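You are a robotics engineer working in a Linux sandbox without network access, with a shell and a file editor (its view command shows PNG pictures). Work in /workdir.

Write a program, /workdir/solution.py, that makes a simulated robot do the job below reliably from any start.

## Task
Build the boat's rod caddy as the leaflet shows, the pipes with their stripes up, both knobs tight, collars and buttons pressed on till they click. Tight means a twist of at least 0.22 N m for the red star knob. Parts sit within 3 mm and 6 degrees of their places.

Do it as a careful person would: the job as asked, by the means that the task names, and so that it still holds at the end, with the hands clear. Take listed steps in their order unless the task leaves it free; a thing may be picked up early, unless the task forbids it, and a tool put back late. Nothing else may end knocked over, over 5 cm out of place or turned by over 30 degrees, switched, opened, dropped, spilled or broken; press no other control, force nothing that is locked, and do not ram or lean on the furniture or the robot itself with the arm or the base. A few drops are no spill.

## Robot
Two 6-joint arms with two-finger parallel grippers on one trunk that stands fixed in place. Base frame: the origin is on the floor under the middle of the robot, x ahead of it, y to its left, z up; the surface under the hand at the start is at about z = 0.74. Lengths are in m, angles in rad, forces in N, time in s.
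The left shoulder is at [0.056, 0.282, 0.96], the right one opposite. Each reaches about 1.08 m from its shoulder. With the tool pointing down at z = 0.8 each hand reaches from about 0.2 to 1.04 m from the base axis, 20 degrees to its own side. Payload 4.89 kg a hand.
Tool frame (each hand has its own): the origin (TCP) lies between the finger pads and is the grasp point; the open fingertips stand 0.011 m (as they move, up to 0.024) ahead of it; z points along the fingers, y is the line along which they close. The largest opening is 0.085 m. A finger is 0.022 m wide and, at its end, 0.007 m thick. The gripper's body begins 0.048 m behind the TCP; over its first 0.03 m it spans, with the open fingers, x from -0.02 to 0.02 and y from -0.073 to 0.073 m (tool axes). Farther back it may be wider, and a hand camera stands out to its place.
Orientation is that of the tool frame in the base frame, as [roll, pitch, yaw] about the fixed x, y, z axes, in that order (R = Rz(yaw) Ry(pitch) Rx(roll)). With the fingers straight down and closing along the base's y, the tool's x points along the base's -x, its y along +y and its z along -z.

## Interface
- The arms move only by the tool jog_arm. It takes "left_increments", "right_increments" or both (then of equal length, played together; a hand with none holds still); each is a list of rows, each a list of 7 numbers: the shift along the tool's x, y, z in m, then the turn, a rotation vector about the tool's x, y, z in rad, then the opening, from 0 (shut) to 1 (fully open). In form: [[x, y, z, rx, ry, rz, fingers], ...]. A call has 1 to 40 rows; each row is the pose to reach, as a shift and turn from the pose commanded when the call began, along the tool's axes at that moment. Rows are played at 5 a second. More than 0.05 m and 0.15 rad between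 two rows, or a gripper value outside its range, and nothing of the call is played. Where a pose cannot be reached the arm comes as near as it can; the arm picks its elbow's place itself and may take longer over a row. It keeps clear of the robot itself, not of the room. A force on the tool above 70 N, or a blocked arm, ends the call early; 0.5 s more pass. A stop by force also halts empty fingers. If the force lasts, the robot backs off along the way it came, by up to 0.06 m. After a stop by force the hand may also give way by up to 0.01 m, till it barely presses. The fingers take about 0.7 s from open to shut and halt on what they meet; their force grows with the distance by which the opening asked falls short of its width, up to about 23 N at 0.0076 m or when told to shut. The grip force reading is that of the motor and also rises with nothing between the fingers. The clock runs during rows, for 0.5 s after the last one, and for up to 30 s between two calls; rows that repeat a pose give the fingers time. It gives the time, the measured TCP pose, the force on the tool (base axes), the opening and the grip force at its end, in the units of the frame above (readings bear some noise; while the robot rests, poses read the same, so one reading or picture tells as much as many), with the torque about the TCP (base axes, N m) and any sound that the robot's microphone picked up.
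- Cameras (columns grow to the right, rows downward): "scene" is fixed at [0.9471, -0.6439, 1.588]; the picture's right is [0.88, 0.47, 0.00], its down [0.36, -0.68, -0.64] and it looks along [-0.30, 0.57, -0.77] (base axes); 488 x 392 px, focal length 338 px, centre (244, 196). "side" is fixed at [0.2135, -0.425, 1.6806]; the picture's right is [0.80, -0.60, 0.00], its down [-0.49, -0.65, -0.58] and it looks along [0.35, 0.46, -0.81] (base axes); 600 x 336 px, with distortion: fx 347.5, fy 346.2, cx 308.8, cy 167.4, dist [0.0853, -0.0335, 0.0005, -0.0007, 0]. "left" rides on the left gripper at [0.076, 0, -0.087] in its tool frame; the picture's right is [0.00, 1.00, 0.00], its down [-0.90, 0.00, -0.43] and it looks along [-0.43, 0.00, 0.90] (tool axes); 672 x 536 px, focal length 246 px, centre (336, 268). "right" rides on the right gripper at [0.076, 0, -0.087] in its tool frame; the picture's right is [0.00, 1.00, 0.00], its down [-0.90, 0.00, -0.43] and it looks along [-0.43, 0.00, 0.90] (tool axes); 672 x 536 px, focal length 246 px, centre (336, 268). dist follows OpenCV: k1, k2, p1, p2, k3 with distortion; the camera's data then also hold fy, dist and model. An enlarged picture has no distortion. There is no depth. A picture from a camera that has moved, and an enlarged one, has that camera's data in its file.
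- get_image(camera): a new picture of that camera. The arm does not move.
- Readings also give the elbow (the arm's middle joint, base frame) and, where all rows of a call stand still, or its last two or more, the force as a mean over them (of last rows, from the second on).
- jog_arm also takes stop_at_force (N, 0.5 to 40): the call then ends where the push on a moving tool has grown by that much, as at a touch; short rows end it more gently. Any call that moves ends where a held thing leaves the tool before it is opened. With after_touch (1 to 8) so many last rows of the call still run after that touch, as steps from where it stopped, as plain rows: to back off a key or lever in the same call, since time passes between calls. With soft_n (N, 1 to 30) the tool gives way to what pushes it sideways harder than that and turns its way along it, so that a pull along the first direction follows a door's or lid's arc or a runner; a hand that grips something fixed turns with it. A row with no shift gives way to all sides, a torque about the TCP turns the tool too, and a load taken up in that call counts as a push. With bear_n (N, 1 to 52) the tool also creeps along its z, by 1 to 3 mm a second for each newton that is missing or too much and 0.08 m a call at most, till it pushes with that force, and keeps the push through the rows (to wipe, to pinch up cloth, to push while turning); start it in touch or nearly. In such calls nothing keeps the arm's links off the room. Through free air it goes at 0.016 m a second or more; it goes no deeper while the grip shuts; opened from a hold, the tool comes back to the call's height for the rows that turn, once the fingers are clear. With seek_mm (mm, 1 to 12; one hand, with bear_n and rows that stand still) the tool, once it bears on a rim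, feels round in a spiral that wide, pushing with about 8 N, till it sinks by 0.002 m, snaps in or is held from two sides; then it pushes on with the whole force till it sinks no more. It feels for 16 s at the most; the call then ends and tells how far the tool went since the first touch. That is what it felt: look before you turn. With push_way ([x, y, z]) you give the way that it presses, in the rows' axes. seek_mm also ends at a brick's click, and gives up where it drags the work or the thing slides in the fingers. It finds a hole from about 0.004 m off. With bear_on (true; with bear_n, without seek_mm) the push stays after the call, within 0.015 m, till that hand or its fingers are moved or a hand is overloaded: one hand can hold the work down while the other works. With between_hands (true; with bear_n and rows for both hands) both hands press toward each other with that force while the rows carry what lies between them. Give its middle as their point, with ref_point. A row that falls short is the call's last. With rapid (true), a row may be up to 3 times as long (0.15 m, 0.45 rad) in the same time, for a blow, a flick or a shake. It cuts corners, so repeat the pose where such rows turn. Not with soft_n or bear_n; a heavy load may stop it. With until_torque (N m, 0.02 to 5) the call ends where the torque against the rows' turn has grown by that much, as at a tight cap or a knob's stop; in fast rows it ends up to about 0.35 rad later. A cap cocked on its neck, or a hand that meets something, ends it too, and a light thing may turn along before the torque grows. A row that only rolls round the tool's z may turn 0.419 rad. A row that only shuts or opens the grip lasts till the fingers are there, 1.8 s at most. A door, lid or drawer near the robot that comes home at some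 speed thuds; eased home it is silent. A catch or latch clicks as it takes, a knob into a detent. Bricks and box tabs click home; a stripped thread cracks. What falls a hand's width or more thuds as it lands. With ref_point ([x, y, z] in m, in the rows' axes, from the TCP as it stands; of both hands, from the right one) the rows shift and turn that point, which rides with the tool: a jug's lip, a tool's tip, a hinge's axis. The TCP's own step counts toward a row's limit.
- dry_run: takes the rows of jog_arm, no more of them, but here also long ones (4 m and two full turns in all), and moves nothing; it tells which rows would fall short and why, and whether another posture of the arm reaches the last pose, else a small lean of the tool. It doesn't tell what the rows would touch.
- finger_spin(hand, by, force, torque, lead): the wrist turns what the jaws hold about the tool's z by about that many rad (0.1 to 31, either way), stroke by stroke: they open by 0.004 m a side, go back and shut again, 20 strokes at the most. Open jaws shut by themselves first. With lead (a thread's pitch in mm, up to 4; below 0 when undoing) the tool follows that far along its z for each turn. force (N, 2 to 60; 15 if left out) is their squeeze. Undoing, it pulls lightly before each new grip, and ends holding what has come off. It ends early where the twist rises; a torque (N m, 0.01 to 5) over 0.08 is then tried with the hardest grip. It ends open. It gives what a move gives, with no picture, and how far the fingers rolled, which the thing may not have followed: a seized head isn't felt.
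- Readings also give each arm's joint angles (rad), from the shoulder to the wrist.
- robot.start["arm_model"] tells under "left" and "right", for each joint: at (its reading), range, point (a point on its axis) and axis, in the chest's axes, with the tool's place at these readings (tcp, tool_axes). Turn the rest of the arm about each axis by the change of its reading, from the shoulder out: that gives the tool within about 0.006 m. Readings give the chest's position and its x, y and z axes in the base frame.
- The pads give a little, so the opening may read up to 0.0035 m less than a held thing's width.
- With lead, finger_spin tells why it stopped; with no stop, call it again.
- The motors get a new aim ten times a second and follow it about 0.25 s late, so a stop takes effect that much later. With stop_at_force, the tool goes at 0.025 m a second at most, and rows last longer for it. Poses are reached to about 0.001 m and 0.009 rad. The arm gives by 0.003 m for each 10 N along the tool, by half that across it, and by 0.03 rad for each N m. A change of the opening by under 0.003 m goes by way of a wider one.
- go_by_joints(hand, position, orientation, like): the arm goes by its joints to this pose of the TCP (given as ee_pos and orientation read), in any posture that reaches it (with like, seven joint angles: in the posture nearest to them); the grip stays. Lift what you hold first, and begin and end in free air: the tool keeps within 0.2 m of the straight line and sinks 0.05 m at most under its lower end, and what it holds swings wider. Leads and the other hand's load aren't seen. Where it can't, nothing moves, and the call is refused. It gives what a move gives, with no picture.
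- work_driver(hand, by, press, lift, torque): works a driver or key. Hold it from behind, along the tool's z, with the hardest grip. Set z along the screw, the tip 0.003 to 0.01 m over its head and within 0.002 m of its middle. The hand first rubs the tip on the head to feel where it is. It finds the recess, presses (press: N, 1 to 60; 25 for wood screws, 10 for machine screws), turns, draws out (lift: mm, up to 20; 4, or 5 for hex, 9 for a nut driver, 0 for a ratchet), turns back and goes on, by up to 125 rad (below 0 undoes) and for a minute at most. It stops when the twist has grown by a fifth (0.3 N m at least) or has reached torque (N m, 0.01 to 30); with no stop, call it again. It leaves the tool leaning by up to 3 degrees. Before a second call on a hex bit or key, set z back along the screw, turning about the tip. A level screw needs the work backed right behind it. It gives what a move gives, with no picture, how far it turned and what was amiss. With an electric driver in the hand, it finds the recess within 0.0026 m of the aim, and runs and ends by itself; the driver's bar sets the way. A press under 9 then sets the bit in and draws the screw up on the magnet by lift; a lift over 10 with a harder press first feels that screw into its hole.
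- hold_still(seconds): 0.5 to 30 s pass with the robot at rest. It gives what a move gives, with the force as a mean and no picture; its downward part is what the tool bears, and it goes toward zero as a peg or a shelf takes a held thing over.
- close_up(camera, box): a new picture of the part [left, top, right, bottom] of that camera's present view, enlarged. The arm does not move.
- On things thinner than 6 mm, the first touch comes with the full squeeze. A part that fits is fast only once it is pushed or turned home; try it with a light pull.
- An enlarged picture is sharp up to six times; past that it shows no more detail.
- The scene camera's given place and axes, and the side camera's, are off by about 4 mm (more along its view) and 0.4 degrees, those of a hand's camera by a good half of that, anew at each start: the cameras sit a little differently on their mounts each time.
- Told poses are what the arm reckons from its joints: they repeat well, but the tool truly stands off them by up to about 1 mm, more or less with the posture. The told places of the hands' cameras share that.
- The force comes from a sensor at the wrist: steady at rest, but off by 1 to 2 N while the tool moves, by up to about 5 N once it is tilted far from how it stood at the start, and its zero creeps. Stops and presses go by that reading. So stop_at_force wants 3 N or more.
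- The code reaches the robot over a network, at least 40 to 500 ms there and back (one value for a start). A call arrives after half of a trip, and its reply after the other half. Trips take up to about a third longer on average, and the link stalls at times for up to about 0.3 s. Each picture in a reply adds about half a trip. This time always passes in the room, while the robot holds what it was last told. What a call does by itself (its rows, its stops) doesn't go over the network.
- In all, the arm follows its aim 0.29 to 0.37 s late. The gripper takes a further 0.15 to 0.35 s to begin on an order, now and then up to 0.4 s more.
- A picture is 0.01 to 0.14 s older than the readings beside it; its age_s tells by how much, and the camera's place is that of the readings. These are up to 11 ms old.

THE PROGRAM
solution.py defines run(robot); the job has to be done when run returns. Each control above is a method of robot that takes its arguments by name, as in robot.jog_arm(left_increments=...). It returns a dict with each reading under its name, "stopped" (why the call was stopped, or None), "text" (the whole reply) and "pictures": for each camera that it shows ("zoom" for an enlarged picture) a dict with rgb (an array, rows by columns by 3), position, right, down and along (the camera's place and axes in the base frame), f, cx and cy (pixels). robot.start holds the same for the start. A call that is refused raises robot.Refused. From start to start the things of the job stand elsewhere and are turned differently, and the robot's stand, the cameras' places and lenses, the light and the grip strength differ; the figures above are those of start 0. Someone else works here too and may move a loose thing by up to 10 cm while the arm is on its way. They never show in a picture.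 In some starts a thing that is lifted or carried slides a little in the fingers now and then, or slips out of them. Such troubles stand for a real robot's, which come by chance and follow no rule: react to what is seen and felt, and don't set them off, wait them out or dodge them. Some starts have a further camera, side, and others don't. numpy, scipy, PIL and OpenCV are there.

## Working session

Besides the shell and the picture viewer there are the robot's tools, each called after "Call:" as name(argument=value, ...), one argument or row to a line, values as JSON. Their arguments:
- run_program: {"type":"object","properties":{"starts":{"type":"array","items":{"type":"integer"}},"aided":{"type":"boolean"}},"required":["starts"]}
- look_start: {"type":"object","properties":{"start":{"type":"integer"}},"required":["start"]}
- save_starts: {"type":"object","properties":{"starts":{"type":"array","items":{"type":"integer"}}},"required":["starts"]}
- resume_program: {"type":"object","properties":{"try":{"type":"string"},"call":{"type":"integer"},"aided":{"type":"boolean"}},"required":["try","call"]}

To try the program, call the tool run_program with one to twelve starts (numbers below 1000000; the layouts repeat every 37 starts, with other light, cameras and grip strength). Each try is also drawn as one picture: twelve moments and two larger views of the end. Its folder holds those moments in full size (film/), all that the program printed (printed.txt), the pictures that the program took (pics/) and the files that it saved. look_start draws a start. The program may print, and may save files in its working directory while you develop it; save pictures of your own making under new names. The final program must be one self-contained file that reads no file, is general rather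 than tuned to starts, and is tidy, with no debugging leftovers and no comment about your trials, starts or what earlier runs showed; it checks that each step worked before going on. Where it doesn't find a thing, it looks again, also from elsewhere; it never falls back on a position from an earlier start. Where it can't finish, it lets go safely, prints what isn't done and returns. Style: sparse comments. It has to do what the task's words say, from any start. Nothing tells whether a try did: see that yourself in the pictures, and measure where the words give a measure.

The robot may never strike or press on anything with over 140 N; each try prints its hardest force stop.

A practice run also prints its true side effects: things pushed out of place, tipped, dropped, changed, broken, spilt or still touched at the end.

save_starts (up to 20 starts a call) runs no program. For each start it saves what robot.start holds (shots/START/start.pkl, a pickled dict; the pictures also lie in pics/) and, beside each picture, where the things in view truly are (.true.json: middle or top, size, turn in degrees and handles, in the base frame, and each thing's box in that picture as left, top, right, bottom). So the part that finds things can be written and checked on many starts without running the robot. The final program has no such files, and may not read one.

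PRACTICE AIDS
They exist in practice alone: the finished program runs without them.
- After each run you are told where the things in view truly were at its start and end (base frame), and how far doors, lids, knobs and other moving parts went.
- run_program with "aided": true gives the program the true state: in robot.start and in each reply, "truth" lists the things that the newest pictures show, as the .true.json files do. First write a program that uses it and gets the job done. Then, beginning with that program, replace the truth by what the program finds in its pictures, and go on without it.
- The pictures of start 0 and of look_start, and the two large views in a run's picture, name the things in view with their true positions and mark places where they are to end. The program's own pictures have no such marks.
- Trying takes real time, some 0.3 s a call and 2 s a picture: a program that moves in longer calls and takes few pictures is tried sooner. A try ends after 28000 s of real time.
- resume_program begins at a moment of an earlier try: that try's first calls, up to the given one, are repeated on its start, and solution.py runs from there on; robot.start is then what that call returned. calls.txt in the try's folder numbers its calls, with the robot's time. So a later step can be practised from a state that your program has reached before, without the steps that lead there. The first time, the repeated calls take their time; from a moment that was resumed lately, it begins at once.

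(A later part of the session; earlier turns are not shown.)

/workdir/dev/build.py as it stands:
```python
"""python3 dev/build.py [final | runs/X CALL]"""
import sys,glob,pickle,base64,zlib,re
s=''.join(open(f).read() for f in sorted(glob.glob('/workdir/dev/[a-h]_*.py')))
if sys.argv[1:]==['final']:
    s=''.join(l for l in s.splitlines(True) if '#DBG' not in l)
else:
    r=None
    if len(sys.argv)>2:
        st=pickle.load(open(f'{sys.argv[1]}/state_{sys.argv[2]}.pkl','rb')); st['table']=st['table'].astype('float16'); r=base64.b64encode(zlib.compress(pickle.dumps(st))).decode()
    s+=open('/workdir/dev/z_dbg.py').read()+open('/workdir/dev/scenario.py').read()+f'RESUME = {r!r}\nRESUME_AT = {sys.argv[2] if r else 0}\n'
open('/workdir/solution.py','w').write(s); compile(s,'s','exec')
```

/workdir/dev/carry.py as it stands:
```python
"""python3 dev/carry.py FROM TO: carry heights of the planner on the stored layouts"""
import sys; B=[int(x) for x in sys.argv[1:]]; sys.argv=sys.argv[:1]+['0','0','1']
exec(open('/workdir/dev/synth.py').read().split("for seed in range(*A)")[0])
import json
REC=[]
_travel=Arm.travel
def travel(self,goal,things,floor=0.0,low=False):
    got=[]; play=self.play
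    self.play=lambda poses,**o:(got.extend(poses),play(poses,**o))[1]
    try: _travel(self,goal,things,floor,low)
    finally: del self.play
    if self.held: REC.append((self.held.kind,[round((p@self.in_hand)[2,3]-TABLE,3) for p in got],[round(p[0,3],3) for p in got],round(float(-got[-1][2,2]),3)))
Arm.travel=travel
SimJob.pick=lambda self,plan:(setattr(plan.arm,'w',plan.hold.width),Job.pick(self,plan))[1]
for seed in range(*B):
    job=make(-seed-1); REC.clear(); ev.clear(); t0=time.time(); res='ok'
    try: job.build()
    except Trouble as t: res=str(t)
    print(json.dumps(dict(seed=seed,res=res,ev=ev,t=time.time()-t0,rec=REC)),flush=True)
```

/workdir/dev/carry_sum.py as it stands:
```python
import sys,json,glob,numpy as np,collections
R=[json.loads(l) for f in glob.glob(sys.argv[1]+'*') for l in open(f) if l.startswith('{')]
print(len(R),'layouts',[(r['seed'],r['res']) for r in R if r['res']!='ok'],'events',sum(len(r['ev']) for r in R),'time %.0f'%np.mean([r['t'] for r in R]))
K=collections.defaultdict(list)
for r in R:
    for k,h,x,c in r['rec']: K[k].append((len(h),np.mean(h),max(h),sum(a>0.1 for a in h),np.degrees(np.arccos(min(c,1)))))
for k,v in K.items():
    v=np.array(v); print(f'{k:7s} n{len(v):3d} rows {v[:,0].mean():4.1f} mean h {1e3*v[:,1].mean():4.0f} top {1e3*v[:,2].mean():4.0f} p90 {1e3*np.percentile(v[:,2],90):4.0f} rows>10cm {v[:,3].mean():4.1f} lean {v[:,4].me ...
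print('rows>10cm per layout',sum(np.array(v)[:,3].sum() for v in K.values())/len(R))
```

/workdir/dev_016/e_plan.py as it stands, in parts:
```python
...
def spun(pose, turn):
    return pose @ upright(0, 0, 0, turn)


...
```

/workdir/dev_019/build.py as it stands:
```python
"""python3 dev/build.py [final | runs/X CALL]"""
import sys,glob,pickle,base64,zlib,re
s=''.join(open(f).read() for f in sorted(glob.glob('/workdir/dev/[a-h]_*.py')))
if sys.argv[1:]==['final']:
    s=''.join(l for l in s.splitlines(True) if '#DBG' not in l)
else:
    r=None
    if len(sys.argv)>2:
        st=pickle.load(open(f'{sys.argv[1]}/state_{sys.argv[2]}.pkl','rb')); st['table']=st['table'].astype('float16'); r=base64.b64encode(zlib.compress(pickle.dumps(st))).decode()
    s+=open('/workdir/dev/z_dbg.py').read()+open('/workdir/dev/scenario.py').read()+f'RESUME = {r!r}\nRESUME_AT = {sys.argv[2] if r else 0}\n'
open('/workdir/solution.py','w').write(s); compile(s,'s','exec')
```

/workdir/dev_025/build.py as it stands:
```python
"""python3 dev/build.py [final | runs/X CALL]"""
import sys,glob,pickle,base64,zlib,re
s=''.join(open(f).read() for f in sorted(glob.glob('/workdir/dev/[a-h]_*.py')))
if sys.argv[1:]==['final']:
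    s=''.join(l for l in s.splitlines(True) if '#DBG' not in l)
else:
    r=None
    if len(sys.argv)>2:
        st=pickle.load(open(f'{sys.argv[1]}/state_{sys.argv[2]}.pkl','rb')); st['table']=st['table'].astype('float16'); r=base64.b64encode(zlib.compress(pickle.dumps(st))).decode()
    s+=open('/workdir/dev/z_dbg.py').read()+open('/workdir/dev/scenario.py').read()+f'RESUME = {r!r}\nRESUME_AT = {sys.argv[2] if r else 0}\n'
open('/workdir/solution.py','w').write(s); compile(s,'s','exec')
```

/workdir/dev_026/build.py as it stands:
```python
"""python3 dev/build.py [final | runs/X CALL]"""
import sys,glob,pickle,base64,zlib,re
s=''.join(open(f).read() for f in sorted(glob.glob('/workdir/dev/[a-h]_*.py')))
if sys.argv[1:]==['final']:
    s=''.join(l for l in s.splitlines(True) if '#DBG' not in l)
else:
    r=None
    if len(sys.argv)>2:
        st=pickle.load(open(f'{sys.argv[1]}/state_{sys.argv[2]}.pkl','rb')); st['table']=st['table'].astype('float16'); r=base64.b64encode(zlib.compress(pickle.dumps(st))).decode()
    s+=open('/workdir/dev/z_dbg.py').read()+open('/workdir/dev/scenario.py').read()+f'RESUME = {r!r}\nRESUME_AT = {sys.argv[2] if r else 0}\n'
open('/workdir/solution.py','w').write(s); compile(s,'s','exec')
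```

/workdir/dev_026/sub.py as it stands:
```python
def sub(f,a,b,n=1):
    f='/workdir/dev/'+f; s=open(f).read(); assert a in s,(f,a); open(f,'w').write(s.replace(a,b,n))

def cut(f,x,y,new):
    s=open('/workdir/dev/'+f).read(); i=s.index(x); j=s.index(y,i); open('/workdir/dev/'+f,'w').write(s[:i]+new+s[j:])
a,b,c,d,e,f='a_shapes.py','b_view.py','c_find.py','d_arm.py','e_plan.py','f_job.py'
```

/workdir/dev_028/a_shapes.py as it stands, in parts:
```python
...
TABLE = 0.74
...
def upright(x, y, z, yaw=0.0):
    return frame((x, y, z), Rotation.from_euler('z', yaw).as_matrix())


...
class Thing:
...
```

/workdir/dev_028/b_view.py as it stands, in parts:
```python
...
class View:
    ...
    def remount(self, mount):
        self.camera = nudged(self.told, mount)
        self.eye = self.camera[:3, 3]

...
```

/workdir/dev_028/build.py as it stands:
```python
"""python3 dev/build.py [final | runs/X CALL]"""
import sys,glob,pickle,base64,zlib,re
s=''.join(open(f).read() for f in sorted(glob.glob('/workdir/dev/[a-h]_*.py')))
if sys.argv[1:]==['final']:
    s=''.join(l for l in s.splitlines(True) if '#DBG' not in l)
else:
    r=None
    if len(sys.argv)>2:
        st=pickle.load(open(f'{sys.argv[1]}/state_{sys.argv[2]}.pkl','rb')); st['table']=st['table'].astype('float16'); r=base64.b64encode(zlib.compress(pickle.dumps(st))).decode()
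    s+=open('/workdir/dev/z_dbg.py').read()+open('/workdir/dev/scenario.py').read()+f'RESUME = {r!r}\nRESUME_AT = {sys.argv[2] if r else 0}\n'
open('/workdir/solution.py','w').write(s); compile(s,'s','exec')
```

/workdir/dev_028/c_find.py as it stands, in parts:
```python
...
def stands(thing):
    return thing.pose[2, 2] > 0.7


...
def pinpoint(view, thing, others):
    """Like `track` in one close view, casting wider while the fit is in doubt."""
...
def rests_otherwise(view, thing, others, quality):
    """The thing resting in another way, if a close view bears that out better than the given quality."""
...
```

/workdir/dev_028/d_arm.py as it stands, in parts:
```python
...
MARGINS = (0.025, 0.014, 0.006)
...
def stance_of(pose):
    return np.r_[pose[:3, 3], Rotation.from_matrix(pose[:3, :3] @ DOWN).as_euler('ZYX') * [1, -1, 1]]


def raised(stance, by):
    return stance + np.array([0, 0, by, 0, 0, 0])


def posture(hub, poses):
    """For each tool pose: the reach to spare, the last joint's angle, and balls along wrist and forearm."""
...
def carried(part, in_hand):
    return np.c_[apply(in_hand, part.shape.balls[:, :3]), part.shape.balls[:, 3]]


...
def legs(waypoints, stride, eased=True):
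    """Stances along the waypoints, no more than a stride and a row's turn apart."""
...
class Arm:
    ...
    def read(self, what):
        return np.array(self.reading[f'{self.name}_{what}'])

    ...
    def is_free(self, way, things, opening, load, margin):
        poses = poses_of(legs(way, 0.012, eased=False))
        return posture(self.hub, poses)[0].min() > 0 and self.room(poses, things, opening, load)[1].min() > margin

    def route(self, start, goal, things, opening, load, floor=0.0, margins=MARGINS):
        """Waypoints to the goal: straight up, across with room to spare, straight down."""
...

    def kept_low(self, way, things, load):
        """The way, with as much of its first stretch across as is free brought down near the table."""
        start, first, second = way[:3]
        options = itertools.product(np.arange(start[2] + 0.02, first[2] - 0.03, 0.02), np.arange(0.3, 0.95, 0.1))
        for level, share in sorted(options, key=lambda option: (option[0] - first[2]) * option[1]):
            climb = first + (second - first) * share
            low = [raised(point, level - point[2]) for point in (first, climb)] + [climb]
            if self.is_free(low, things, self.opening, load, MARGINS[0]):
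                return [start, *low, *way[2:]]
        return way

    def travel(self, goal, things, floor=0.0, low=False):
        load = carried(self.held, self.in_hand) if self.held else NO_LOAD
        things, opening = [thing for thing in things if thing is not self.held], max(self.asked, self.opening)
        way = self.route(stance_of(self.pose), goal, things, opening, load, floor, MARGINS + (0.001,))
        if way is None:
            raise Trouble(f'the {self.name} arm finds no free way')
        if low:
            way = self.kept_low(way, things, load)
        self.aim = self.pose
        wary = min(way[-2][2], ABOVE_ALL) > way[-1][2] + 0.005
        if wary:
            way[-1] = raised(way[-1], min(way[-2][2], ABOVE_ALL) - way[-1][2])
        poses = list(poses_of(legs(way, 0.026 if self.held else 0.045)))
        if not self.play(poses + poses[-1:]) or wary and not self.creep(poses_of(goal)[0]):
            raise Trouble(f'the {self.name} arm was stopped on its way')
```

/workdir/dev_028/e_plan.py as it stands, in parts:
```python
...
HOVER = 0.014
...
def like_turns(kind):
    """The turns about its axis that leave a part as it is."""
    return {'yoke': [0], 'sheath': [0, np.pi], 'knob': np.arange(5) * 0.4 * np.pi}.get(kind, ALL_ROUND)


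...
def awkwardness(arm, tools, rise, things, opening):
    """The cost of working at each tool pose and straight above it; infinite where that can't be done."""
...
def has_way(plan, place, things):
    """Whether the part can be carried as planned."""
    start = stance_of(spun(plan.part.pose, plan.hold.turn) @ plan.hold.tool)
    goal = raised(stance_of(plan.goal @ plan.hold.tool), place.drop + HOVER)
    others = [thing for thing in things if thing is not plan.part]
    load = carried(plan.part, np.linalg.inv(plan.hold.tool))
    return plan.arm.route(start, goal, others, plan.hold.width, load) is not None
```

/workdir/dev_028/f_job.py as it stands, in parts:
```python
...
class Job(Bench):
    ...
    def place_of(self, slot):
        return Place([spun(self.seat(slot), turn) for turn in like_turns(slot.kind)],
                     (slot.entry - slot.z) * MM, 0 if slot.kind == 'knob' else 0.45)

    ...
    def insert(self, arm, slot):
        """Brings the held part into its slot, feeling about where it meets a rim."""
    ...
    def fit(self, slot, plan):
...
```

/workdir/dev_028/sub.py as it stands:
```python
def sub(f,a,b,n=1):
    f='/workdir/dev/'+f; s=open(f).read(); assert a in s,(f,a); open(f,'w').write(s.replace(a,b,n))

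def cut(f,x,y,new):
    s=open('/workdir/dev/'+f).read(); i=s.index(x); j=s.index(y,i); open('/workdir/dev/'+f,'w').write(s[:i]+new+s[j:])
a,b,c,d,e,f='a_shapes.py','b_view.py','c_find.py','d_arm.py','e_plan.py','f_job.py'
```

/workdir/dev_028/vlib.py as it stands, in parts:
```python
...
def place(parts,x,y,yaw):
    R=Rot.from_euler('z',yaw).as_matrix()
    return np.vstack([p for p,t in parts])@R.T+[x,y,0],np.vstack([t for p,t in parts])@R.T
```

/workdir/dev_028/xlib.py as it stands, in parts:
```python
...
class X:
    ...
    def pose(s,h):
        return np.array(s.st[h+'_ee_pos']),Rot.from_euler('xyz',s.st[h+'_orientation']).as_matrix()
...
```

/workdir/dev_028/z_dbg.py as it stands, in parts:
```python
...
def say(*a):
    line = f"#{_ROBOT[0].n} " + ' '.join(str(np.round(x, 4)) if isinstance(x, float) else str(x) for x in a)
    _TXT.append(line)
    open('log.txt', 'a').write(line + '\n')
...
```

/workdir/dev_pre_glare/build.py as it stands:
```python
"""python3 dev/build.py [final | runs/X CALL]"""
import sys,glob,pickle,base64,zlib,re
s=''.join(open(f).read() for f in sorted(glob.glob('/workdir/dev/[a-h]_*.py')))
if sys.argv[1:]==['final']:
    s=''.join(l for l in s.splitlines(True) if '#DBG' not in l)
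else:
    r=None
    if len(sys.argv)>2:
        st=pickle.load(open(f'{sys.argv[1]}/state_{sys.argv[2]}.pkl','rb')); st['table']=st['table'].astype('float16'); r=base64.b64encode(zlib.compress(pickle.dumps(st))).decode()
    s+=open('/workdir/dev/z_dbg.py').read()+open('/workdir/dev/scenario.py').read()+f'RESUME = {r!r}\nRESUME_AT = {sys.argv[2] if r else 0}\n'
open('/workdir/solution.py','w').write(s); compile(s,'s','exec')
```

```bash
cd /workdir && cp -r dev dev_030 && grep -n "^MARGINS\|^ROOMY\|ABOVE_ALL =" dev/*.py | grep -v final_ ; grep -n "has_way" dev/*.py | grep -v final_; grep -n "def advance" -A16 dev/f_job.py; grep -n "rests_otherwise" -B4 -A8 dev/f_job.py | cut -c1-170; grep -n "self.surprises = " dev/f_job.py; cat dev/dv.py | head -12
```

```text
dev/d_arm.py:7:ROOMY = 0.04
dev/d_arm.py:8:MARGINS = (0.025, 0.014, 0.006)
dev/d_arm.py:9:ABOVE_ALL = TABLE + 0.215
dev/e_plan.py:139:def has_way(plan, place, things):
dev/f_job.py:204:            if has_way(plan, place, things):
564:    def advance(self):
565-        """Fits the next part, or makes a move that is needed first."""
566-        if not self.troubles and (plan := next(self.early_moves(), None)):
567-            return self.relocate(plan)
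568-        part, slot, plan = self.choose(self.open_slots())
569-        if plan:
570-            return self.fit(slot, plan)
571-        if plan := next(self.ways_out(part, slot), None):
572-            return self.relocate(plan)
573-        self.things.remove(part)
574-        raise Trouble(f'the {part.kind} can not be reached')
575-
576-    def build(self):
577-        self.survey()
578-        scenario(self) #DBG
579-        mishap = False
580-        for _ in range(70):
340-                raise Trouble(f'the hand met something over the {part.kind}')
341-        view = self.wary_look(arm, box_for(part.kind))
342-        before = part.pose #DBG
343-        quality = pinpoint(view, part, self.things)
344:        if part.kind not in ('post', 'yoke') and (turned := rests_otherwise(view, part, self.things, quality)):
345-            say('TROUBLE other way up', part.kind) #DBG
346-            part.pose = turned.pose
347-            return False
348-        note(view, 'above', self, q=quality, d=step_between(before, part.pose) * 1e3) #DBG
349-        if quality < BORNE_OUT:
350-            self.things.remove(part)
351-            raise Trouble(f'the {part.kind} is no longer there')
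352-        part.pose = arm.origin = spun(part.pose, hold.turn)
192:        self.troubles = self.surprises = 0
361:        arm.held, arm.width, self.surprises = part, arm.opening, 0
import sys,pickle,os,numpy as np,cv2
sys.path.insert(0,'/workdir/dev')
from mont import montage
import glob
exec(''.join(open(f).read() for f in sorted(glob.glob('/workdir/dev/[a-h]_*.py'))))
np.set_printoptions(precision=2,suppress=True,linewidth=170)
def mkview(e,mount=np.zeros(6)):
    h=e['cam'];st=e['st']
    v=View(e['pic'],frame(st[h+'_ee_pos'],Rotation.from_euler('xyz',st[h+'_orientation']).as_matrix()),st[h+'_grip_width'],mount); v.raw=e['pic']['rgb']; return v
def ld(r): return pickle.load(open(glob.glob(f'/workdir/runs/{r}_*/log.pkl')[0],'rb'))
def draw(v,things,others=(),S=2,crop=None,gam=0.6,hand=False):
    im=cv2.resize((255*(v.raw/255.)**gam).astype(np.uint8),None,fx=S,fy=S,interpolation=cv2.INTER_CUBIC)
```

```bash
cd /workdir && cat > /tmp/ed.py <<'E'
exec(open('/workdir/dev/sub.py').read())
sub(f,"        self.troubles = self.surprises = 0\n","        self.troubles = self.surprises = self.doubts = 0\n")
sub(f,"""        if part.kind not in ('post', 'yoke') and (turned := rests_otherwise(view, part, self.things, quality)):
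            say('TROUBLE other way up', part.kind) #DBG
            part.pose = turned.pose
""","""        # Where the looks keep contradicting each other, standing is the likelier way.
        unsure = part.kind not in ('post', 'yoke') and self.doubts < (2 if stands(part) else 5)
        if unsure and (turned := rests_otherwise(view, part, self.things, quality)):
            say('TROUBLE other way up', part.kind) #DBG
            part.pose, self.doubts = turned.pose, self.doubts + 1
""")
sub(f,"arm.held, arm.width, self.surprises = part, arm.opening, 0","arm.held, arm.width, self.surprises, self.doubts = part, arm.opening, 0, 0")
s=open('/workdir/dev/'+e).read(); i=s.index('def has_way'); tail=s[i:]; print(repr(tail[-200:]))
open('/workdir/dev/'+e,'w').write(s[:i]+'''def way_of(plan, place, things):
    """The waypoints by which the part can be carried as planned, if there are any."""
    start = stance_of(spun(plan.part.pose, plan.hold.turn) @ plan.hold.tool)
    goal = raised(stance_of(plan.goal @ plan.hold.tool), place.drop + HOVER)
    others = [thing for thing in things if thing is not plan.part]
    load = carried(plan.part, np.linalg.inv(plan.hold.tool))
    return plan.arm.route(start, goal, others, plan.hold.width, load)


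def lowest_carry(plan, place, things):
    """The plan with the hand coming from such sides, at both ends, that the part's way is short and low."""
    arm, part, hold = plan.arm, plan.part, plan.hold
    if part.pose[2, 2] < 0.999 or part.kind == 'yoke':
        return plan
    turns, others = like_turns(part.kind), [thing for thing in things if thing is not part]
    starts = np.array([spun(part.pose, turn) @ hold.tool for turn in turns])
    goals = np.array(place.poses) @ hold.tool
    costs = (awkwardness(arm, starts, 0.06, things, hold.gape)[:, None]
             + awkwardness(arm, goals, place.drop + HOVER, others, hold.width + 0.009))
    first, last = posture(arm.hub, starts)[1][:, None], posture(arm.hub, goals)[1]
    costs += 0.1 * abs(first - last)
    best, limit = (np.inf, plan), costs.min() + 0.6
    while costs.min() < min(limit, best[0]):
        i, j = np.unravel_index(np.argmin(costs), costs.shape)
        option = plan._replace(hold=hold._replace(turn=turns[i]), goal=place.poses[j])
        if way := way_of(option, place, things):
            cost = costs[i, j] + 6 * (way[2][2] - way[-1][2])
            if cost < best[0]:
                best = cost, option
        costs[(abs(first - first[i]) < 0.6) & (abs(last - last[j]) < 0.6)] = np.inf
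    return best[1]
''')
sub(f,"if has_way(plan, place, things):","if way_of(plan, place, things):")
sub(f,"""        if plan:
            return self.fit(slot, plan)
""","""        if plan:
            return self.fit(slot, lowest_carry(plan, self.place_of(slot), self.things))
""")
E
python3 /tmp/ed.py; grep -n "^def awkwardness" dev/e_plan.py
for i in 0 1; do OMP_NUM_THREADS=1 OPENBLAS_NUM_THREADS=1 python3 dev/carry.py $((i*10)) $((i*10+10)) > /tmp/c1_$i 2>/tmp/ce_$i & done; wait; tail -3 /tmp/ce_0; python3 dev/carry_sum.py /tmp/c1_
```

```text
' = [thing for thing in things if thing is not plan.part]\n    load = carried(plan.part, np.linalg.inv(plan.hold.tool))\n    return plan.arm.route(start, goal, others, plan.hold.width, load) is not None\n'
83:def awkwardness(arm, tools, rise, things, opening):
20 layouts [] events 5 time 28
button  n 60 rows 26.4 mean h   71 top   92 p90  163 rows>10cm  7.8 lean  4.7
cup     n 61 rows 45.3 mean h   94 top  129 p90  173 rows>10cm 22.1 lean  6.1
post    n 41 rows 27.8 mean h  103 top  163 p90  163 rows>10cm 14.6 lean 24.1
yoke    n 20 rows 24.8 mean h  120 top  167 p90  193 rows>10cm 15.9 lean  2.4
knob    n 43 rows 28.7 mean h  126 top  164 p90  163 rows>10cm 21.2 lean  0.9
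sheath  n 20 rows 27.9 mean h  113 top  161 p90  163 rows>10cm 17.4 lean  8.9
lure    n 20 rows 25.9 mean h  108 top  163 p90  163 rows>10cm 14.9 lean  8.9
pipe    n 60 rows 28.7 mean h  125 top  179 p90  208 rows>10cm 18.9 lean 23.9
collar  n 60 rows 30.2 mean h  155 top  217 p90  223 rows>10cm 21.8 lean 23.9
rows>10cm per layout 336.6
```

```bash
cd /workdir && cat > /tmp/ov2.py <<'E'
import sys; sys.path.insert(0,'/workdir/dev')
from ff import *
for n in '326 321 276 296'.split():
    v=load(f'/workdir/runs/029_start29/pics/{n}_zoom.png',0.075)
    xy={'326':(0.669,-0.292),'321':(0.669,-0.292),'276':(0,0),'296':(0.59,-0.152)}[n]
    if n=='276': continue
    v.remount(np.array([-1.52,-2.45,6.28,3.77,1.21,1.73])*1e-3)
    for dz in (-0.005,-0.004,-0.003,-0.002,-0.001,0,0.001,0.002):
        u=Thing('cup',upright(*xy,TABLE+dz)); print(n,dz,round(pinpoint(v,u,[]),2),end=' | ')
    print()
E
python3 /tmp/ov2.py; grep -h mounts runs/02[68]_*/log.txt | tr -d '[]' | awk '{printf "%s %s ", $5,$11}'; echo; grep -n "^def calibrate" -A34 dev/c_find.py | grep -v DBG | tail -22; grep -n "def survey" -A28 dev/f_job.py | grep -v DBG
```

```text
326 -0.005 0.62 | 326 -0.004 0.88 | 326 -0.003 0.97 | 326 -0.002 0.95 | 326 -0.001 0.88 | 326 0 0.53 | 326 0.001 0.48 | 326 0.002 0.47 | 
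321 -0.005 0.48 | 321 -0.004 0.55 | 321 -0.003 0.62 | 321 -0.002 0.91 | 321 -0.001 0.94 | 321 0 0.94 | 321 0.001 0.88 | 321 0.002 0.75 | 
3.42 0.33 0.12 -0.64 1.49 3.11 -3.8 3.6 -0.07 2.38 0.51 1.48 -6.26 0.71 4.99 1.06 -2.65 1.45 1.18 0.4 -0.8 0.82 -3.52 0.32 -3.37 2.53 1.26 0.3 2.71 2.83 -1.03 0.9 3.47 3.09 6.47 2.19 -0.91 -0.75 -1.26 0.72 3.27 4.89 6.02 3.65 2.29 0.95 -3.98 3.5 
261-    spread = np.r_[np.tile([0.002] * 3 + [0.004] * 3, len(arms_views)), np.tile([0.01, 0.01, 0.05], len(boards))]
262-
263-    def arrange(x):
264-        for views, mount in zip(arms_views, (x * spread)[:count].reshape(-1, 6)):
265-            for view in views:
266-                view.remount(mount)
267-        for board, start, (a, b, turn) in zip(boards, starts, (x * spread)[count:].reshape(-1, 3)):
268-            board.pose = nudged(start, np.r_[a, b, 0, 0, 0, turn])
269-
270-    x = np.zeros(len(spread))
271-    for reach in (6, 4, 3, 2, 1.5):
272-        matches = [(view, board, np.linalg.inv(board.pose), match_edges(view, [board], boards, reach))
273-                   for views in arms_views for view in views for board in boards]
274-
275-        def residuals(x):
276-            arrange(x)
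277-            errors = np.concatenate([misfit(view, match, board.pose @ back) for view, board, back, match in matches])
278-            return np.r_[softened(errors, reach / 3), x]
279-
280-        x = least_squares(residuals, x, max_nfev=6).x
281-        arrange(x)
282-    return (x * spread)[:count].reshape(-1, 6)
86:    def survey(self):
87-        """Finds the base, fits the cameras' mounts on it and finds everything else."""
89-        seen = []
90-        for arm in self.arms:
91-            views = self.overview(arm)
92-            for x in (0.62, 0.78):
93-                if not self.the('base') and not self.find_boards(views):
94-                    views += self.overview(arm, x)
95-            if not self.the('base') and not self.find_boards(views):
96-                raise Trouble('the base is not to be seen')
97-            spot = arm.towards(self.the('base').pose[:2, 3] + [0, 0.1 * arm.side])
98-            for yaw in (-0.5, 0.7, 1.9):
99-                self.go(arm, [*spot, 1.02, -arm.side * yaw, 0, 0], 1.02)
100-                views.append(arm.look(FAR_BOX))
101-            seen.append(views)
102-        for _ in range(2):
103-            for arm, mount in zip(self.arms, calibrate(seen, self.things)):
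104-                arm.mount = mount
105-            if not self.find_boards(sum(seen, [])):
106-                raise Trouble('the base is not to be seen')
108-        if not self.take_stock(sum(seen, []), CLEAR):
109-            self.look_again([])
110-
111-    def take_stock(self, views, least, mishap=False):
112-        """Drops the loose things that the views gainsay and seeks what is lacking. Returns whether all is known."""
113-        for thing in self.loose():
114-            if colour_share(views, thing, self.things) is not None:Traceback (most recent call last):
  File "/tmp/ov2.py", line 4, in <module>
    v=load(f'/workdir/runs/029_start29/pics/{n}_zoom.png',0.075)
  File "/workdir/dev/ff.py", line 7, in load
    j=json.load(open(f[:-3]+'json')); j['rgb']=np.array(Image.open(f).convert('RGB'))
                ~~~~^^^^^^^^^^^^^^^
FileNotFoundError: [Errno 2] No such file or directory: '/workdir/runs/029_start29/pics/276_zoom.json'
```

```bash
cd /workdir && cat > /tmp/ed.py <<'E'
exec(open('/workdir/dev/sub.py').read())
cut(d,"    def kept_low(","    def travel(",'''    def kept_low(self, way, things, load):
        """The way, bent bit by bit so that the load stays as near to the table as there is room for."""
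        def exposure(way):
            steps, heights = abs(np.diff(way, axis=0)), way[:, 2] - way[:, 2].min() + 0.04
            rows = np.maximum(np.linalg.norm(steps[:, :3], axis=1) / CARRY_STRIDE, steps[:, 3] / 0.14)
            return rows @ (heights[1:] + heights[:-1]) ** 2

        middle = way[2:-2] or [way[1] + (way[-2] - way[1]) * share for share in (0.3, 0.7)]
        way, dice = np.array([*way[:2], *middle, *way[-2:]]), np.random.default_rng(0)
        freedom, least = np.zeros(way.shape), np.tile(way.min(0), (6, 1))
        freedom[1:5, 2], freedom[2:4, :4], least[[1, 4], 2] = 1, (1, 1, 1, 8), way[[0, 5], 2]
        most = way.max(0) + [0.1, 0, 0, 0, 0, 0]
        for size in np.geomspace(0.08, 0.015, 500):
            step = size * freedom * dice.normal(size=way.shape) * (dice.random((6, 1)) < 0.4)
            other = np.clip(way + step, least, most)
            if exposure(other) < exposure(way) and self.is_free(other[1:-1], things, self.opening, load, MARGINS[0]):
                way = other
        return list(way)

''')
sub(d,"legs(way, 0.026 if self.held else 0.045)","legs(way, CARRY_STRIDE if self.held else 0.045)")
sub(d,"ROOMY = 0.04\n","ROOMY = 0.04\nCARRY_STRIDE = 0.026\n")
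E
python3 /tmp/ed.py
for i in 0 1; do OMP_NUM_THREADS=1 OPENBLAS_NUM_THREADS=1 python3 dev/carry.py $((i*10)) $((i*10+10)) > /tmp/c2_$i 2>/tmp/ce_$i & done; wait; tail -3 /tmp/ce_0; python3 dev/carry_sum.py /tmp/c2_; grep -n "^def clearance" -A26 dev/d_arm.py;  grep -n "^def carried" -A8 dev/d_arm.py
```

```text
Still running in the background as job /tmp/bash_jobs.1000/1c2d7d3d1f90 (pid 10538).
```

```bash
cat /tmp/bash_jobs.1000/1c2d7d3d1f90/stdout /tmp/bash_jobs.1000/1c2d7d3d1f90/stderr
```

```text
20 layouts [] events 5 time 58
button  n 60 rows 21.4 mean h   58 top   84 p90  154 rows>10cm  3.5 lean  4.7
cup     n 61 rows 35.8 mean h   68 top  106 p90  146 rows>10cm  7.9 lean  6.1
post    n 41 rows 23.9 mean h   96 top  160 p90  163 rows>10cm 12.2 lean 24.1
yoke    n 20 rows 20.9 mean h  114 top  162 p90  163 rows>10cm 14.0 lean  2.4
knob    n 43 rows 26.3 mean h  113 top  162 p90  163 rows>10cm 16.6 lean  0.9
sheath  n 20 rows 24.9 mean h  104 top  158 p90  163 rows>10cm 14.8 lean  8.9
lure    n 20 rows 23.7 mean h  109 top  163 p90  163 rows>10cm 14.7 lean  8.9
pipe    n 60 rows 26.6 mean h  110 top  167 p90  208 rows>10cm 16.0 lean 23.9
collar  n 60 rows 26.2 mean h  142 top  214 p90  223 rows>10cm 17.6 lean 23.9
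rows>10cm per layout 239.7
60:def clearance(balls, things):
61-    """How near, up to ROOMY, each row of balls comes to each thing or what is under it, and to the table."""
62-    flat = balls.reshape(-1, 4)
63-    table = np.full((len(things) + 1, len(flat)), ROOMY)
64-    table[-1] = np.minimum(flat[:, 2] - TABLE - flat[:, 3], ROOMY)
65-    for gaps, thing in zip(table, things):
66-        points = thing.points()
67-        reach = flat[:, 3:] + ROOMY
68-        near = np.flatnonzero(np.all(flat[:, :3] - reach < points.max(0), 1)
69-                              & np.all(flat[:, :2] + reach > points.min(0)[:2], 1))
70-        local = apply(np.linalg.inv(thing.pose), flat[near, :3])
71-        for planes in thing.shape.planes if len(near) else ():
72-            planes = planes[planes[:, :3] @ thing.pose[2, :3] > -0.5]
73-            gaps[near] = np.minimum(gaps[near], (local @ planes[:, :3].T + planes[:, 3]).max(1) - flat[near, 3])
74-    return table.reshape(-1, *balls.shape[:2]).min(2).T
75-
76-
77-def legs(waypoints, stride, eased=True):
78-    """Stances along the waypoints, no more than a stride and a row's turn apart."""
79-    stances = [waypoints[0]]
80-    for a, b in zip(waypoints, waypoints[1:]):
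81-        yaw, lean, bank = abs(b - a)[3:]
82-        rows = max(np.linalg.norm((b - a)[:3]) / stride, np.hypot(yaw + bank, lean) / 0.14)
83-        if rows > 1e-3:
84-            steps = np.ones(int(rows) + 1)
85-            if eased and rows > 0.5:
86-                steps = np.r_[0.5, steps[:int(np.ceil(rows)) - 1], 0.5]
56:def carried(part, in_hand):
57-    return np.c_[apply(in_hand, part.shape.balls[:, :3]), part.shape.balls[:, 3]]
58-
59-
60-def clearance(balls, things):
61-    """How near, up to ROOMY, each row of balls comes to each thing or what is under it, and to the table."""
62-    flat = balls.reshape(-1, 4)
63-    table = np.full((len(things) + 1, len(flat)), ROOMY)
64-    table[-1] = np.minimum(flat[:, 2] - TABLE - flat[:, 3], ROOMY)
```

```bash
cd /workdir && python3 dev/build.py && cp -r dev dev_031
```

```text
(no output)
```

Call:
run_program(
  starts=[28,29,86,75,48,81,57,62],
)

```text
start 28: the program ran to its end; ended at 1527 s after 549 calls; force stops 0; side effects: none; picture: runs/031_start28/film.png
truly, at the start (base frame, m): blue butt cup middle [0.578, -0.291, 0.754], turned 76.0 degrees; white rod pipe middle [0.598, 0.051, 0.822], turned -167.0 degrees; blue butt cup middle [0.595, -0.169, 0.754], turned -68.0 degrees; white rod pipe middle [0.769, 0.352, 0.822], turned -103.0 degrees; blue butt cup middle [0.825, -0.403, 0.754], turned -40.0 degrees; white rod pipe middle [0.709, 0.496, 0.822], turned 72.0 degrees; black post middle [0.568, -0.359, 0.782], turned 20.0 degrees; black post middle [0.691, -0.251, 0.782], turned -38.0 degrees; holed yoke board middle [0.841, 0.026, 0.746], turned -90.0 degrees; green pliers sheath middle [0.592, -0.078, 0.78], turned -80.0 degrees; orange lure cup middle [0.946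, -0.192, 0.776], turned 94.0 degrees; flared collar middle [0.691, 0.407, 0.753], turned -21.0 degrees; yellow leash button middle [0.952, 0.237, 0.749], turned 79.0 degrees; flared collar middle [0.889, 0.399, 0.753], turned -169.0 degrees; yellow leash button middle [0.568, 0.138, 0.749], turned 150.0 degrees; flared collar middle [0.595, 0.37, 0.753], turned 117.0 degrees
truly, at the end (base frame, m): blue butt cup middle [0.719, 0.167, 0.764], turned -165.0 degrees; white rod pipe middle [0.719, 0.092, 0.837], turned -167.0 degrees; blue butt cup middle [0.719, 0.092, 0.764], turned -8.0 degrees; white rod pipe middle [0.72, 0.167, 0.837], turned -118.0 degrees; blue butt cup middle [0.719, 0.017, 0.764], turned -10.0 degrees; white rod pipe middle [0.719, 0.017, 0.837], turned 44.0 degrees; black post middle [0.719, 0.242, 0.804], turned 66.0 degrees; black post middle [0.719, -0.158, 0.804], turned -38.0 degrees; holed yoke board middle [0.719, 0.042, 0.853], turned -90.0 degrees; green pliers sheath middle [0.718, -0.038, 0.833], turned -90.0 degrees; orange lure cup middle [0.719, -0.093, 0.835], turned 170.0 degrees; flared collar middle [0.719, 0.017, 0.917], turned -103.0 degrees; yellow leash button middle [0.676, 0.055, 0.772], turned -5.0 degrees; flared collar middle [0.72, 0.167, 0.917], turned 177.0 degrees; yellow leash button middle [0.676, 0.13, 0.772], turned 130.0 degrees; flared collar middle [0.719, 0.092, 0.917], turned 87.0 degrees

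start 29: the program ran to its end; ended at 1206 s after 495 calls; force stops 0; side effects: none; picture: runs/031_start29/film.png
truly, at the start (base frame, m): blue butt cup middle [0.714, -0.2, 0.754], turned -148.0 degrees; white rod pipe middle [0.687, 0.433, 0.822], turned -137.0 degrees; blue butt cup middle [0.59, -0.152, 0.754], turned 132.0 degrees; white rod pipe middle [0.895, 0.508, 0.822], turned -47.0 degrees; blue butt cup middle [0.669, -0.292, 0.754], turned 128.0 degrees; white rod pipe middle [0.91, 0.237, 0.822], turned -60.0 degrees; black post middle [0.908, 0.12, 0.782], turned -83.0 degrees; black post middle [0.588, -0.021, 0.782], turned 0.0 degrees; holed yoke board middle [0.832, 0.224, 0.746], turned -89.0 degrees; green pliers sheath middle [0.747, -0.287, 0.78], turned 37.0 degrees; orange lure cup middle [0.79, -0.193, 0.776], turned -1.0 degrees; flared collar middle [0.594, 0.525, 0.753], turned -85.0 degrees; yellow leash button middle [0.597, 0.143, 0.749], turned 45.0 degrees; flared collar middle [0.765, 0.573, 0.753], turned -139.0 degrees; yellow leash button middle [0.559, 0.257, 0.749], turned -6.0 degrees; flared collar middle [0.598, 0.336, 0.753], turned 144.0 degrees
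truly, at the end (base frame, m): blue butt cup middle [0.72, 0.267, 0.764], turned -103.0 degrees; white rod pipe middle [0.721, 0.267, 0.837], turned -152.0 degrees; blue butt cup middle [0.721, 0.116, 0.764], turned -168.0 degrees; white rod pipe middle [0.72, 0.116, 0.837], turned -17.0 degrees; blue butt cup middle [0.72, 0.191, 0.764], turned -172.0 degrees; white rod pipe middle [0.72, 0.191, 0.837], turned -60.0 degrees; black post middle [0.72, 0.341, 0.804], turned -68.0 degrees; black post middle [0.72, -0.058, 0.804], turned 1.0 degrees; holed yoke board middle [0.72, 0.141, 0.853], turned -90.0 degrees; green pliers sheath middle [0.721, 0.061, 0.833], turned 90.0 degrees; orange lure cup middle [0.72, 0.006, 0.835], turned 14.0 degrees; flared collar middle [0.72, 0.116, 0.917], turned -115.0 degrees; yellow leash button middle [0.677, 0.079, 0.772], turned 48.0 degrees; flared collar middle [0.721, 0.267, 0.917], turned -154.0 degrees; yellow leash button middle [0.677, 0.229, 0.772], turned -6.0 degrees; flared collar middle [0.72, 0.191, 0.917], turned 114.0 degrees

start 86: the program ran to its end; ended at 1100 s after 453 calls; force stops 0; side effects: none; picture: runs/031_start86/film.png
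truly, at the start (base frame, m): blue butt cup middle [0.883, -0.052, 0.754], turned 70.0 degrees; white rod pipe middle [0.606, 0.262, 0.822], turned 1.0 degrees; blue butt cup middle [0.646, -0.084, 0.754], turned 108.0 degrees; white rod pipe middle [0.559, 0.492, 0.822], turned 3.0 degrees; blue butt cup middle [0.898, -0.244, 0.754], turned 88.0 degrees; white rod pipe middle [0.961, 0.482, 0.822], turned 72.0 degrees; black post middle [0.644, -0.225, 0.782], turned -70.0 degrees; black post middle [0.907, 0.18, 0.782], turned 131.0 degrees; holed yoke board middle [0.832, 0.216, 0.746], turned -90.0 degrees; green pliers sheath middle [0.563, -0.014, 0.78], turned -157.0 degrees; orange lure cup middle [0.591, 0.166, 0.776], turned -164.0 degrees; flared collar middle [0.562, 0.368, 0.753], turned -91.0 degrees; yellow leash button middle [0.913, 0.369, 0.749], turned 33.0 degrees; flared collar middle [0.662, 0.47, 0.753], turned -74.0 degrees; yellow leash button middle [0.668, 0.562, 0.749], turned -111.0 degrees; flared collar middle [0.592, 0.609, 0.753], turned -114.0 degrees
truly, at the end (base frame, m): blue butt cup middle [0.72, 0.241, 0.764], turned 84.0 degrees; white rod pipe middle [0.719, 0.165, 0.837], turned -14.0 degrees; blue butt cup middle [0.719, 0.316, 0.764], turned 138.0 degrees; white rod pipe middle [0.72, 0.316, 0.837], turned -12.0 degrees; blue butt cup middle [0.719, 0.166, 0.764], turned 73.0 degrees; white rod pipe middle [0.719, 0.241, 0.837], turned 57.0 degrees; black post middle [0.718, -0.009, 0.804], turned -54.0 degrees; black post middle [0.719, 0.391, 0.804], turned 145.0 degrees; holed yoke board middle [0.719, 0.191, 0.853], turned -90.0 degrees; green pliers sheath middle [0.719, 0.11, 0.833], turned -90.0 degrees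; orange lure cup middle [0.718, 0.055, 0.835], turned -133.0 degrees; flared collar middle [0.719, 0.241, 0.917], turned -121.0 degrees; yellow leash button middle [0.676, 0.128, 0.771], turned -5.0 degrees; flared collar middle [0.72, 0.316, 0.917], turned -74.0 degrees; yellow leash button middle [0.676, 0.278, 0.771], turned -142.0 degrees; flared collar middle [0.719, 0.165, 0.917], turned -151.0 degrees

start 75: the program ran to its end; ended at 1331 s after 556 calls; force stops 0; side effects: none; picture: runs/031_start75/film.png
truly, at the start (base frame, m): blue butt cup middle [0.871, -0.198, 0.754], turned 101.0 degrees; white rod pipe middle [0.697, 0.404, 0.822], turned -1.0 degrees; blue butt cup middle [0.792, -0.319, 0.754], turned 105.0 degrees; white rod pipe middle [0.686, 0.478, 0.822], turned 130.0 degrees; blue butt cup middle [0.678, -0.324, 0.754], turned 6.0 degrees; white rod pipe middle [0.763, 0.423, 0.822], turned 55.0 degrees; black post middle [0.628, 0.028, 0.782], turned -175.0 degrees; black post middle [0.611, -0.116, 0.782], turned -26.0 degrees; holed yoke board middle [0.878, 0.216, 0.746], turned -89.0 degrees; green pliers sheath middle [0.636, -0.235, 0.78], turned -172.0 degrees; orange lure cup middle [0.793, -0.234, 0.776], turned 105.0 degrees; flared collar middle [0.627, 0.383, 0.753], turned -1.0 degrees; yellow leash button middle [0.614, 0.274, 0.749], turned 43.0 degrees; flared collar middle [0.825, 0.543, 0.753], turned -69.0 degrees; yellow leash button middle [0.813, 0.192, 0.749], turned 40.0 degrees; flared collar middle [0.597, 0.504, 0.753], turned 165.0 degrees
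truly, at the end (base frame, m): blue butt cup middle [0.72, 0.142, 0.764], turned 160.0 degrees; white rod pipe middle [0.72, 0.141, 0.837], turned 29.0 degrees; blue butt cup middle [0.721, 0.216, 0.764], turned 105.0 degrees; white rod pipe middle [0.72, 0.216, 0.837], turned 99.0 degrees; blue butt cup middle [0.72, 0.067, 0.764], turned 36.0 degrees; white rod pipe middle [0.72, 0.066, 0.837], turned 25.0 degrees; black post middle [0.719, -0.109, 0.804], turned 171.0 degrees; black post middle [0.72, 0.292, 0.804], turned 4.0 degrees; holed yoke board middle [0.72, 0.092, 0.853], turned -90.0 degrees; green pliers sheath middle [0.719, 0.011, 0.833], turned -90.0 degrees; orange lure cup middle [0.719, -0.044, 0.835], turned 141.0 degrees; flared collar middle [0.72, 0.216, 0.917], turned -32.0 degrees; yellow leash button middle [0.677, 0.179, 0.771], turned 27.0 degrees; flared collar middle [0.72, 0.066, 0.917], turned -116.0 degrees; yellow leash button middle [0.677, 0.104, 0.771], turned 55.0 degrees; flared collar middle [0.72, 0.141, 0.917], turned 135.0 degrees

start 48: the program ran to its end; ended at 1230 s after 504 calls; force stops 0; side effects: none; picture: runs/031_start48/film.png
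truly, at the start (base frame, m): blue butt cup middle [0.86, -0.112, 0.754], turned 29.0 degrees; white rod pipe middle [0.918, 0.586, 0.822], turned -53.0 degrees; blue butt cup middle [0.71, -0.242, 0.754], turned 37.0 degrees; white rod pipe middle [0.734, 0.66, 0.822], turned 133.0 degrees; blue butt cup middle [0.814, -0.287, 0.754], turned -17.0 degrees; white rod pipe middle [0.885, 0.49, 0.822], turned -17.0 degrees; black post middle [1.005, 0.051, 0.782], turned 64.0 degrees; black post middle [0.998, -0.058, 0.782], turned -58.0 degrees; holed yoke board middle [0.937, 0.192, 0.746], turned -90.0 degrees; green pliers sheath middle [0.819, -0.199, 0.78], turned 42.0 degrees; orange lure cup middle [0.715, -0.045, 0.776], turned -1.0 degrees; flared collar middle [0.706, 0.41, 0.753], turned 84.0 degrees; yellow leash button middle [0.674, 0.346, 0.749], turned -15.0 degrees; flared collar middle [1.032, 0.426, 0.753], turned 21.0 degrees; yellow leash button middle [0.674, 0.176, 0.749], turned 12.0 degrees; flared collar middle [0.734, 0.507, 0.753], turned -79.0 degrees
truly, at the end (base frame, m): blue butt cup middle [0.819, 0.242, 0.764], turned -1.0 degrees; white rod pipe middle [0.82, 0.167, 0.837], turned -39.0 degrees; blue butt cup middle [0.819, 0.316, 0.764], turned 82.0 degrees; white rod pipe middle [0.82, 0.242, 0.837], turned 102.0 degrees; blue butt cup middle [0.82, 0.167, 0.764], turned -45.0 degrees; white rod pipe middle [0.819, 0.316, 0.837], turned -33.0 degrees; black post middle [0.819, 0.392, 0.804], turned 84.0 degrees; black post middle [0.819, -0.009, 0.804], turned -58.0 degrees; holed yoke board middle [0.819, 0.192, 0.853], turned -90.0 degrees; green pliers sheath middle [0.819, 0.112, 0.833], turned 90.0 degrees; orange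 lure cup middle [0.819, 0.057, 0.835], turned -52.0 degrees; flared collar middle [0.819, 0.316, 0.917], turned 25.0 degrees; yellow leash button middle [0.776, 0.204, 0.771], turned -31.0 degrees; flared collar middle [0.819, 0.167, 0.917], turned -10.0 degrees; yellow leash button middle [0.776, 0.129, 0.771], turned 13.0 degrees; flared collar middle [0.82, 0.242, 0.917], turned -172.0 degrees

start 81: the program ran to its end; ended at 1180 s after 459 calls; force stops 0; side effects: none; picture: runs/031_start81/film.png
truly, at the start (base frame, m): blue butt cup middle [0.613, -0.231, 0.754], turned -109.0 degrees; white rod pipe middle [0.686, 0.325, 0.822], turned -130.0 degrees; blue butt cup middle [0.655, -0.312, 0.754], turned 177.0 degrees; white rod pipe middle [0.809, 0.402, 0.822], turned -107.0 degrees; blue butt cup middle [0.599, -0.407, 0.754], turned -65.0 degrees; white rod pipe middle [0.63, 0.408, 0.822], turned -87.0 degrees; black post middle [0.859, -0.261, 0.782], turned 90.0 degrees; black post middle [0.759, -0.25, 0.782], turned -22.0 degrees; holed yoke board middle [0.837, 0.042, 0.746], turned -90.0 degrees; green pliers sheath middle [0.684, -0.398, 0.78], turned -133.0 degrees; orange lure cup middle [0.792, -0.374, 0.776], turned -162.0 degrees; flared collar middle [0.607, 0.281, 0.753], turned -179.0 degrees; yellow leash button middle [0.622, -0.146, 0.749], turned 179.0 degrees; flared collar middle [0.725, 0.409, 0.753], turned 114.0 degrees; yellow leash button middle [0.613, 0.338, 0.749], turned -46.0 degrees; flared collar middle [0.61, 0.082, 0.753], turned 6.0 degrees
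truly, at the end (base frame, m): blue butt cup middle [0.719, 0.016, 0.764], turned -73.0 degrees; white rod pipe middle [0.719, 0.015, 0.837], turned -160.0 degrees; blue butt cup middle [0.719, 0.091, 0.764], turned 178.0 degrees; white rod pipe middle [0.719, 0.09, 0.837], turned -138.0 degrees; blue butt cup middle [0.72, 0.166, 0.764], turned -21.0 degrees; white rod pipe middle [0.719, 0.166, 0.837], turned -118.0 degrees; black post middle [0.719, 0.241, 0.804], turned 134.0 degrees; black post middle [0.718, -0.159, 0.804], turned -21.0 degrees; holed yoke board middle [0.719, 0.041, 0.853], turned -90.0 degrees; green pliers sheath middle [0.719, -0.04, 0.833], turned -90.0 degrees; orange lure cup middle [0.719, -0.094, 0.835], turned -128.0 degrees; flared collar middle [0.719, 0.166, 0.917], turned 165.0 degrees; yellow leash button middle [0.677, 0.129, 0.771], turned -167.0 degrees; flared collar middle [0.719, 0.09, 0.917], turned 69.0 degrees; yellow leash button middle [0.676, -0.021, 0.772], turned -75.0 degrees; flared collar middle [0.719, 0.015, 0.917], turned 80.0 degrees

start 57: the program ran to its end; ended at 1104 s after 481 calls; force stops 0; side effects: none; picture: runs/031_start57/film.png
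truly, at the start (base frame, m): blue butt cup middle [0.843, -0.163, 0.754], turned 19.0 degrees; white rod pipe middle [0.848, 0.606, 0.822], turned 152.0 degrees; blue butt cup middle [0.734, -0.124, 0.754], turned 60.0 degrees; white rod pipe middle [0.922, 0.561, 0.822], turned -140.0 degrees; blue butt cup middle [0.739, -0.29, 0.754], turned -122.0 degrees; white rod pipe middle [0.991, 0.418, 0.822], turned 36.0 degrees; black post middle [1.056, -0.026, 0.782], turned 81.0 degrees; black post middle [0.764, -0.051, 0.782], turned 166.0 degrees; holed yoke board middle [0.987, 0.142, 0.746], turned -90.0 degrees; green pliers sheath middle [0.944, -0.29, 0.78], turned -150.0 degrees; orange lure cup middle [0.99, -0.177, 0.776], turned 89.0 degrees; flared collar middle [0.716, 0.404, 0.753], turned -179.0 degrees; yellow leash button middle [0.85, 0.531, 0.749], turned 9.0 degrees; flared collar middle [0.806, 0.418, 0.753], turned -173.0 degrees; yellow leash button middle [0.739, 0.199, 0.749], turned -10.0 degrees; flared collar middle [0.904, 0.462, 0.753], turned -44.0 degrees
truly, at the end (base frame, m): blue butt cup middle [0.869, 0.117, 0.764], turned 124.0 degrees; white rod pipe middle [0.869, 0.192, 0.837], turned 122.0 degrees; blue butt cup middle [0.869, 0.192, 0.764], turned 93.0 degrees; white rod pipe middle [0.869, 0.117, 0.837], turned -159.0 degrees; blue butt cup middle [0.869, 0.266, 0.764], turned -12.0 degrees; white rod pipe middle [0.869, 0.266, 0.837], turned 5.0 degrees; black post middle [0.868, -0.059, 0.804], turned 69.0 degrees; black post middle [0.869, 0.341, 0.804], turned -164.0 degrees; holed yoke board middle [0.869, 0.142, 0.853], turned -90.0 degrees; green pliers sheath middle [0.868, 0.061, 0.833], turned -90.0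 degrees; orange lure cup middle [0.869, 0.006, 0.835], turned 134.0 degrees; flared collar middle [0.869, 0.266, 0.917], turned 121.0 degrees; yellow leash button middle [0.826, 0.154, 0.771], turned -21.0 degrees; flared collar middle [0.869, 0.117, 0.917], turned 157.0 degrees; yellow leash button middle [0.826, 0.079, 0.771], turned -10.0 degrees; flared collar middle [0.869, 0.192, 0.917], turned -75.0 degrees

start 62: the program ran to its end; ended at 1084 s after 452 calls; force stops 0; side effects: none; picture: runs/031_start62/film.png
truly, at the start (base frame, m): blue butt cup middle [0.655, -0.168, 0.754], turned 109.0 degrees; white rod pipe middle [0.643, 0.501, 0.822], turned 178.0 degrees; blue butt cup middle [0.624, -0.276, 0.754], turned 89.0 degrees; white rod pipe middle [0.656, 0.285, 0.822], turned 37.0 degrees; blue butt cup middle [0.698, -0.343, 0.754], turned -86.0 degrees; white rod pipe middle [0.899, 0.318, 0.822], turned -105.0 degrees; black post middle [0.698, -0.416, 0.782], turned 97.0 degrees; black post middle [0.961, -0.017, 0.782], turned -9.0 degrees; holed yoke board middle [0.883, 0.052, 0.746], turned -93.0 degrees; green pliers sheath middle [0.791, -0.446, 0.78], turned -45.0 degrees; orange lure cup middle [0.742, -0.247, 0.776], turned -67.0 degrees; flared collar middle [0.651, 0.022, 0.753], turned -133.0 degrees; yellow leash button middle [0.639, 0.126, 0.749], turned -8.0 degrees; flared collar middle [0.86, 0.406, 0.753], turned 143.0 degrees; yellow leash button middle [0.67, -0.082, 0.749], turned 105.0 degrees; flared collar middle [0.73, 0.417, 0.753], turned -102.0 degrees
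truly, at the end (base frame, m): blue butt cup middle [0.769, 0.091, 0.764], turned -176.0 degrees; white rod pipe middle [0.768, 0.165, 0.837], turned 148.0 degrees; blue butt cup middle [0.769, 0.165, 0.764], turned 121.0 degrees; white rod pipe middle [0.769, 0.015, 0.837], turned 22.0 degrees; blue butt cup middle [0.769, 0.015, 0.764], turned -11.0 degrees; white rod pipe middle [0.769, 0.091, 0.837], turned -120.0 degrees; black post middle [0.768, -0.159, 0.804], turned 112.0 degrees; black post middle [0.768, 0.241, 0.804], turned 6.0 degrees; holed yoke board middle [0.769, 0.04, 0.853], turned -90.0 degrees; green pliers sheath middle [0.769, -0.039, 0.833], turned -89.0 degrees; orange lure cup middle [0.769, -0.095, 0.835], turned -52.0 degrees; flared collar middle [0.769, 0.015, 0.917], turned -59.0 degrees; yellow leash button middle [0.726, -0.022, 0.771], turned -8.0 degrees; flared collar middle [0.768, 0.165, 0.917], turned 128.0 degrees; yellow leash button middle [0.726, 0.053, 0.772], turned 105.0 degrees; flared collar middle [0.769, 0.091, 0.917], turned -147.0 degrees
```

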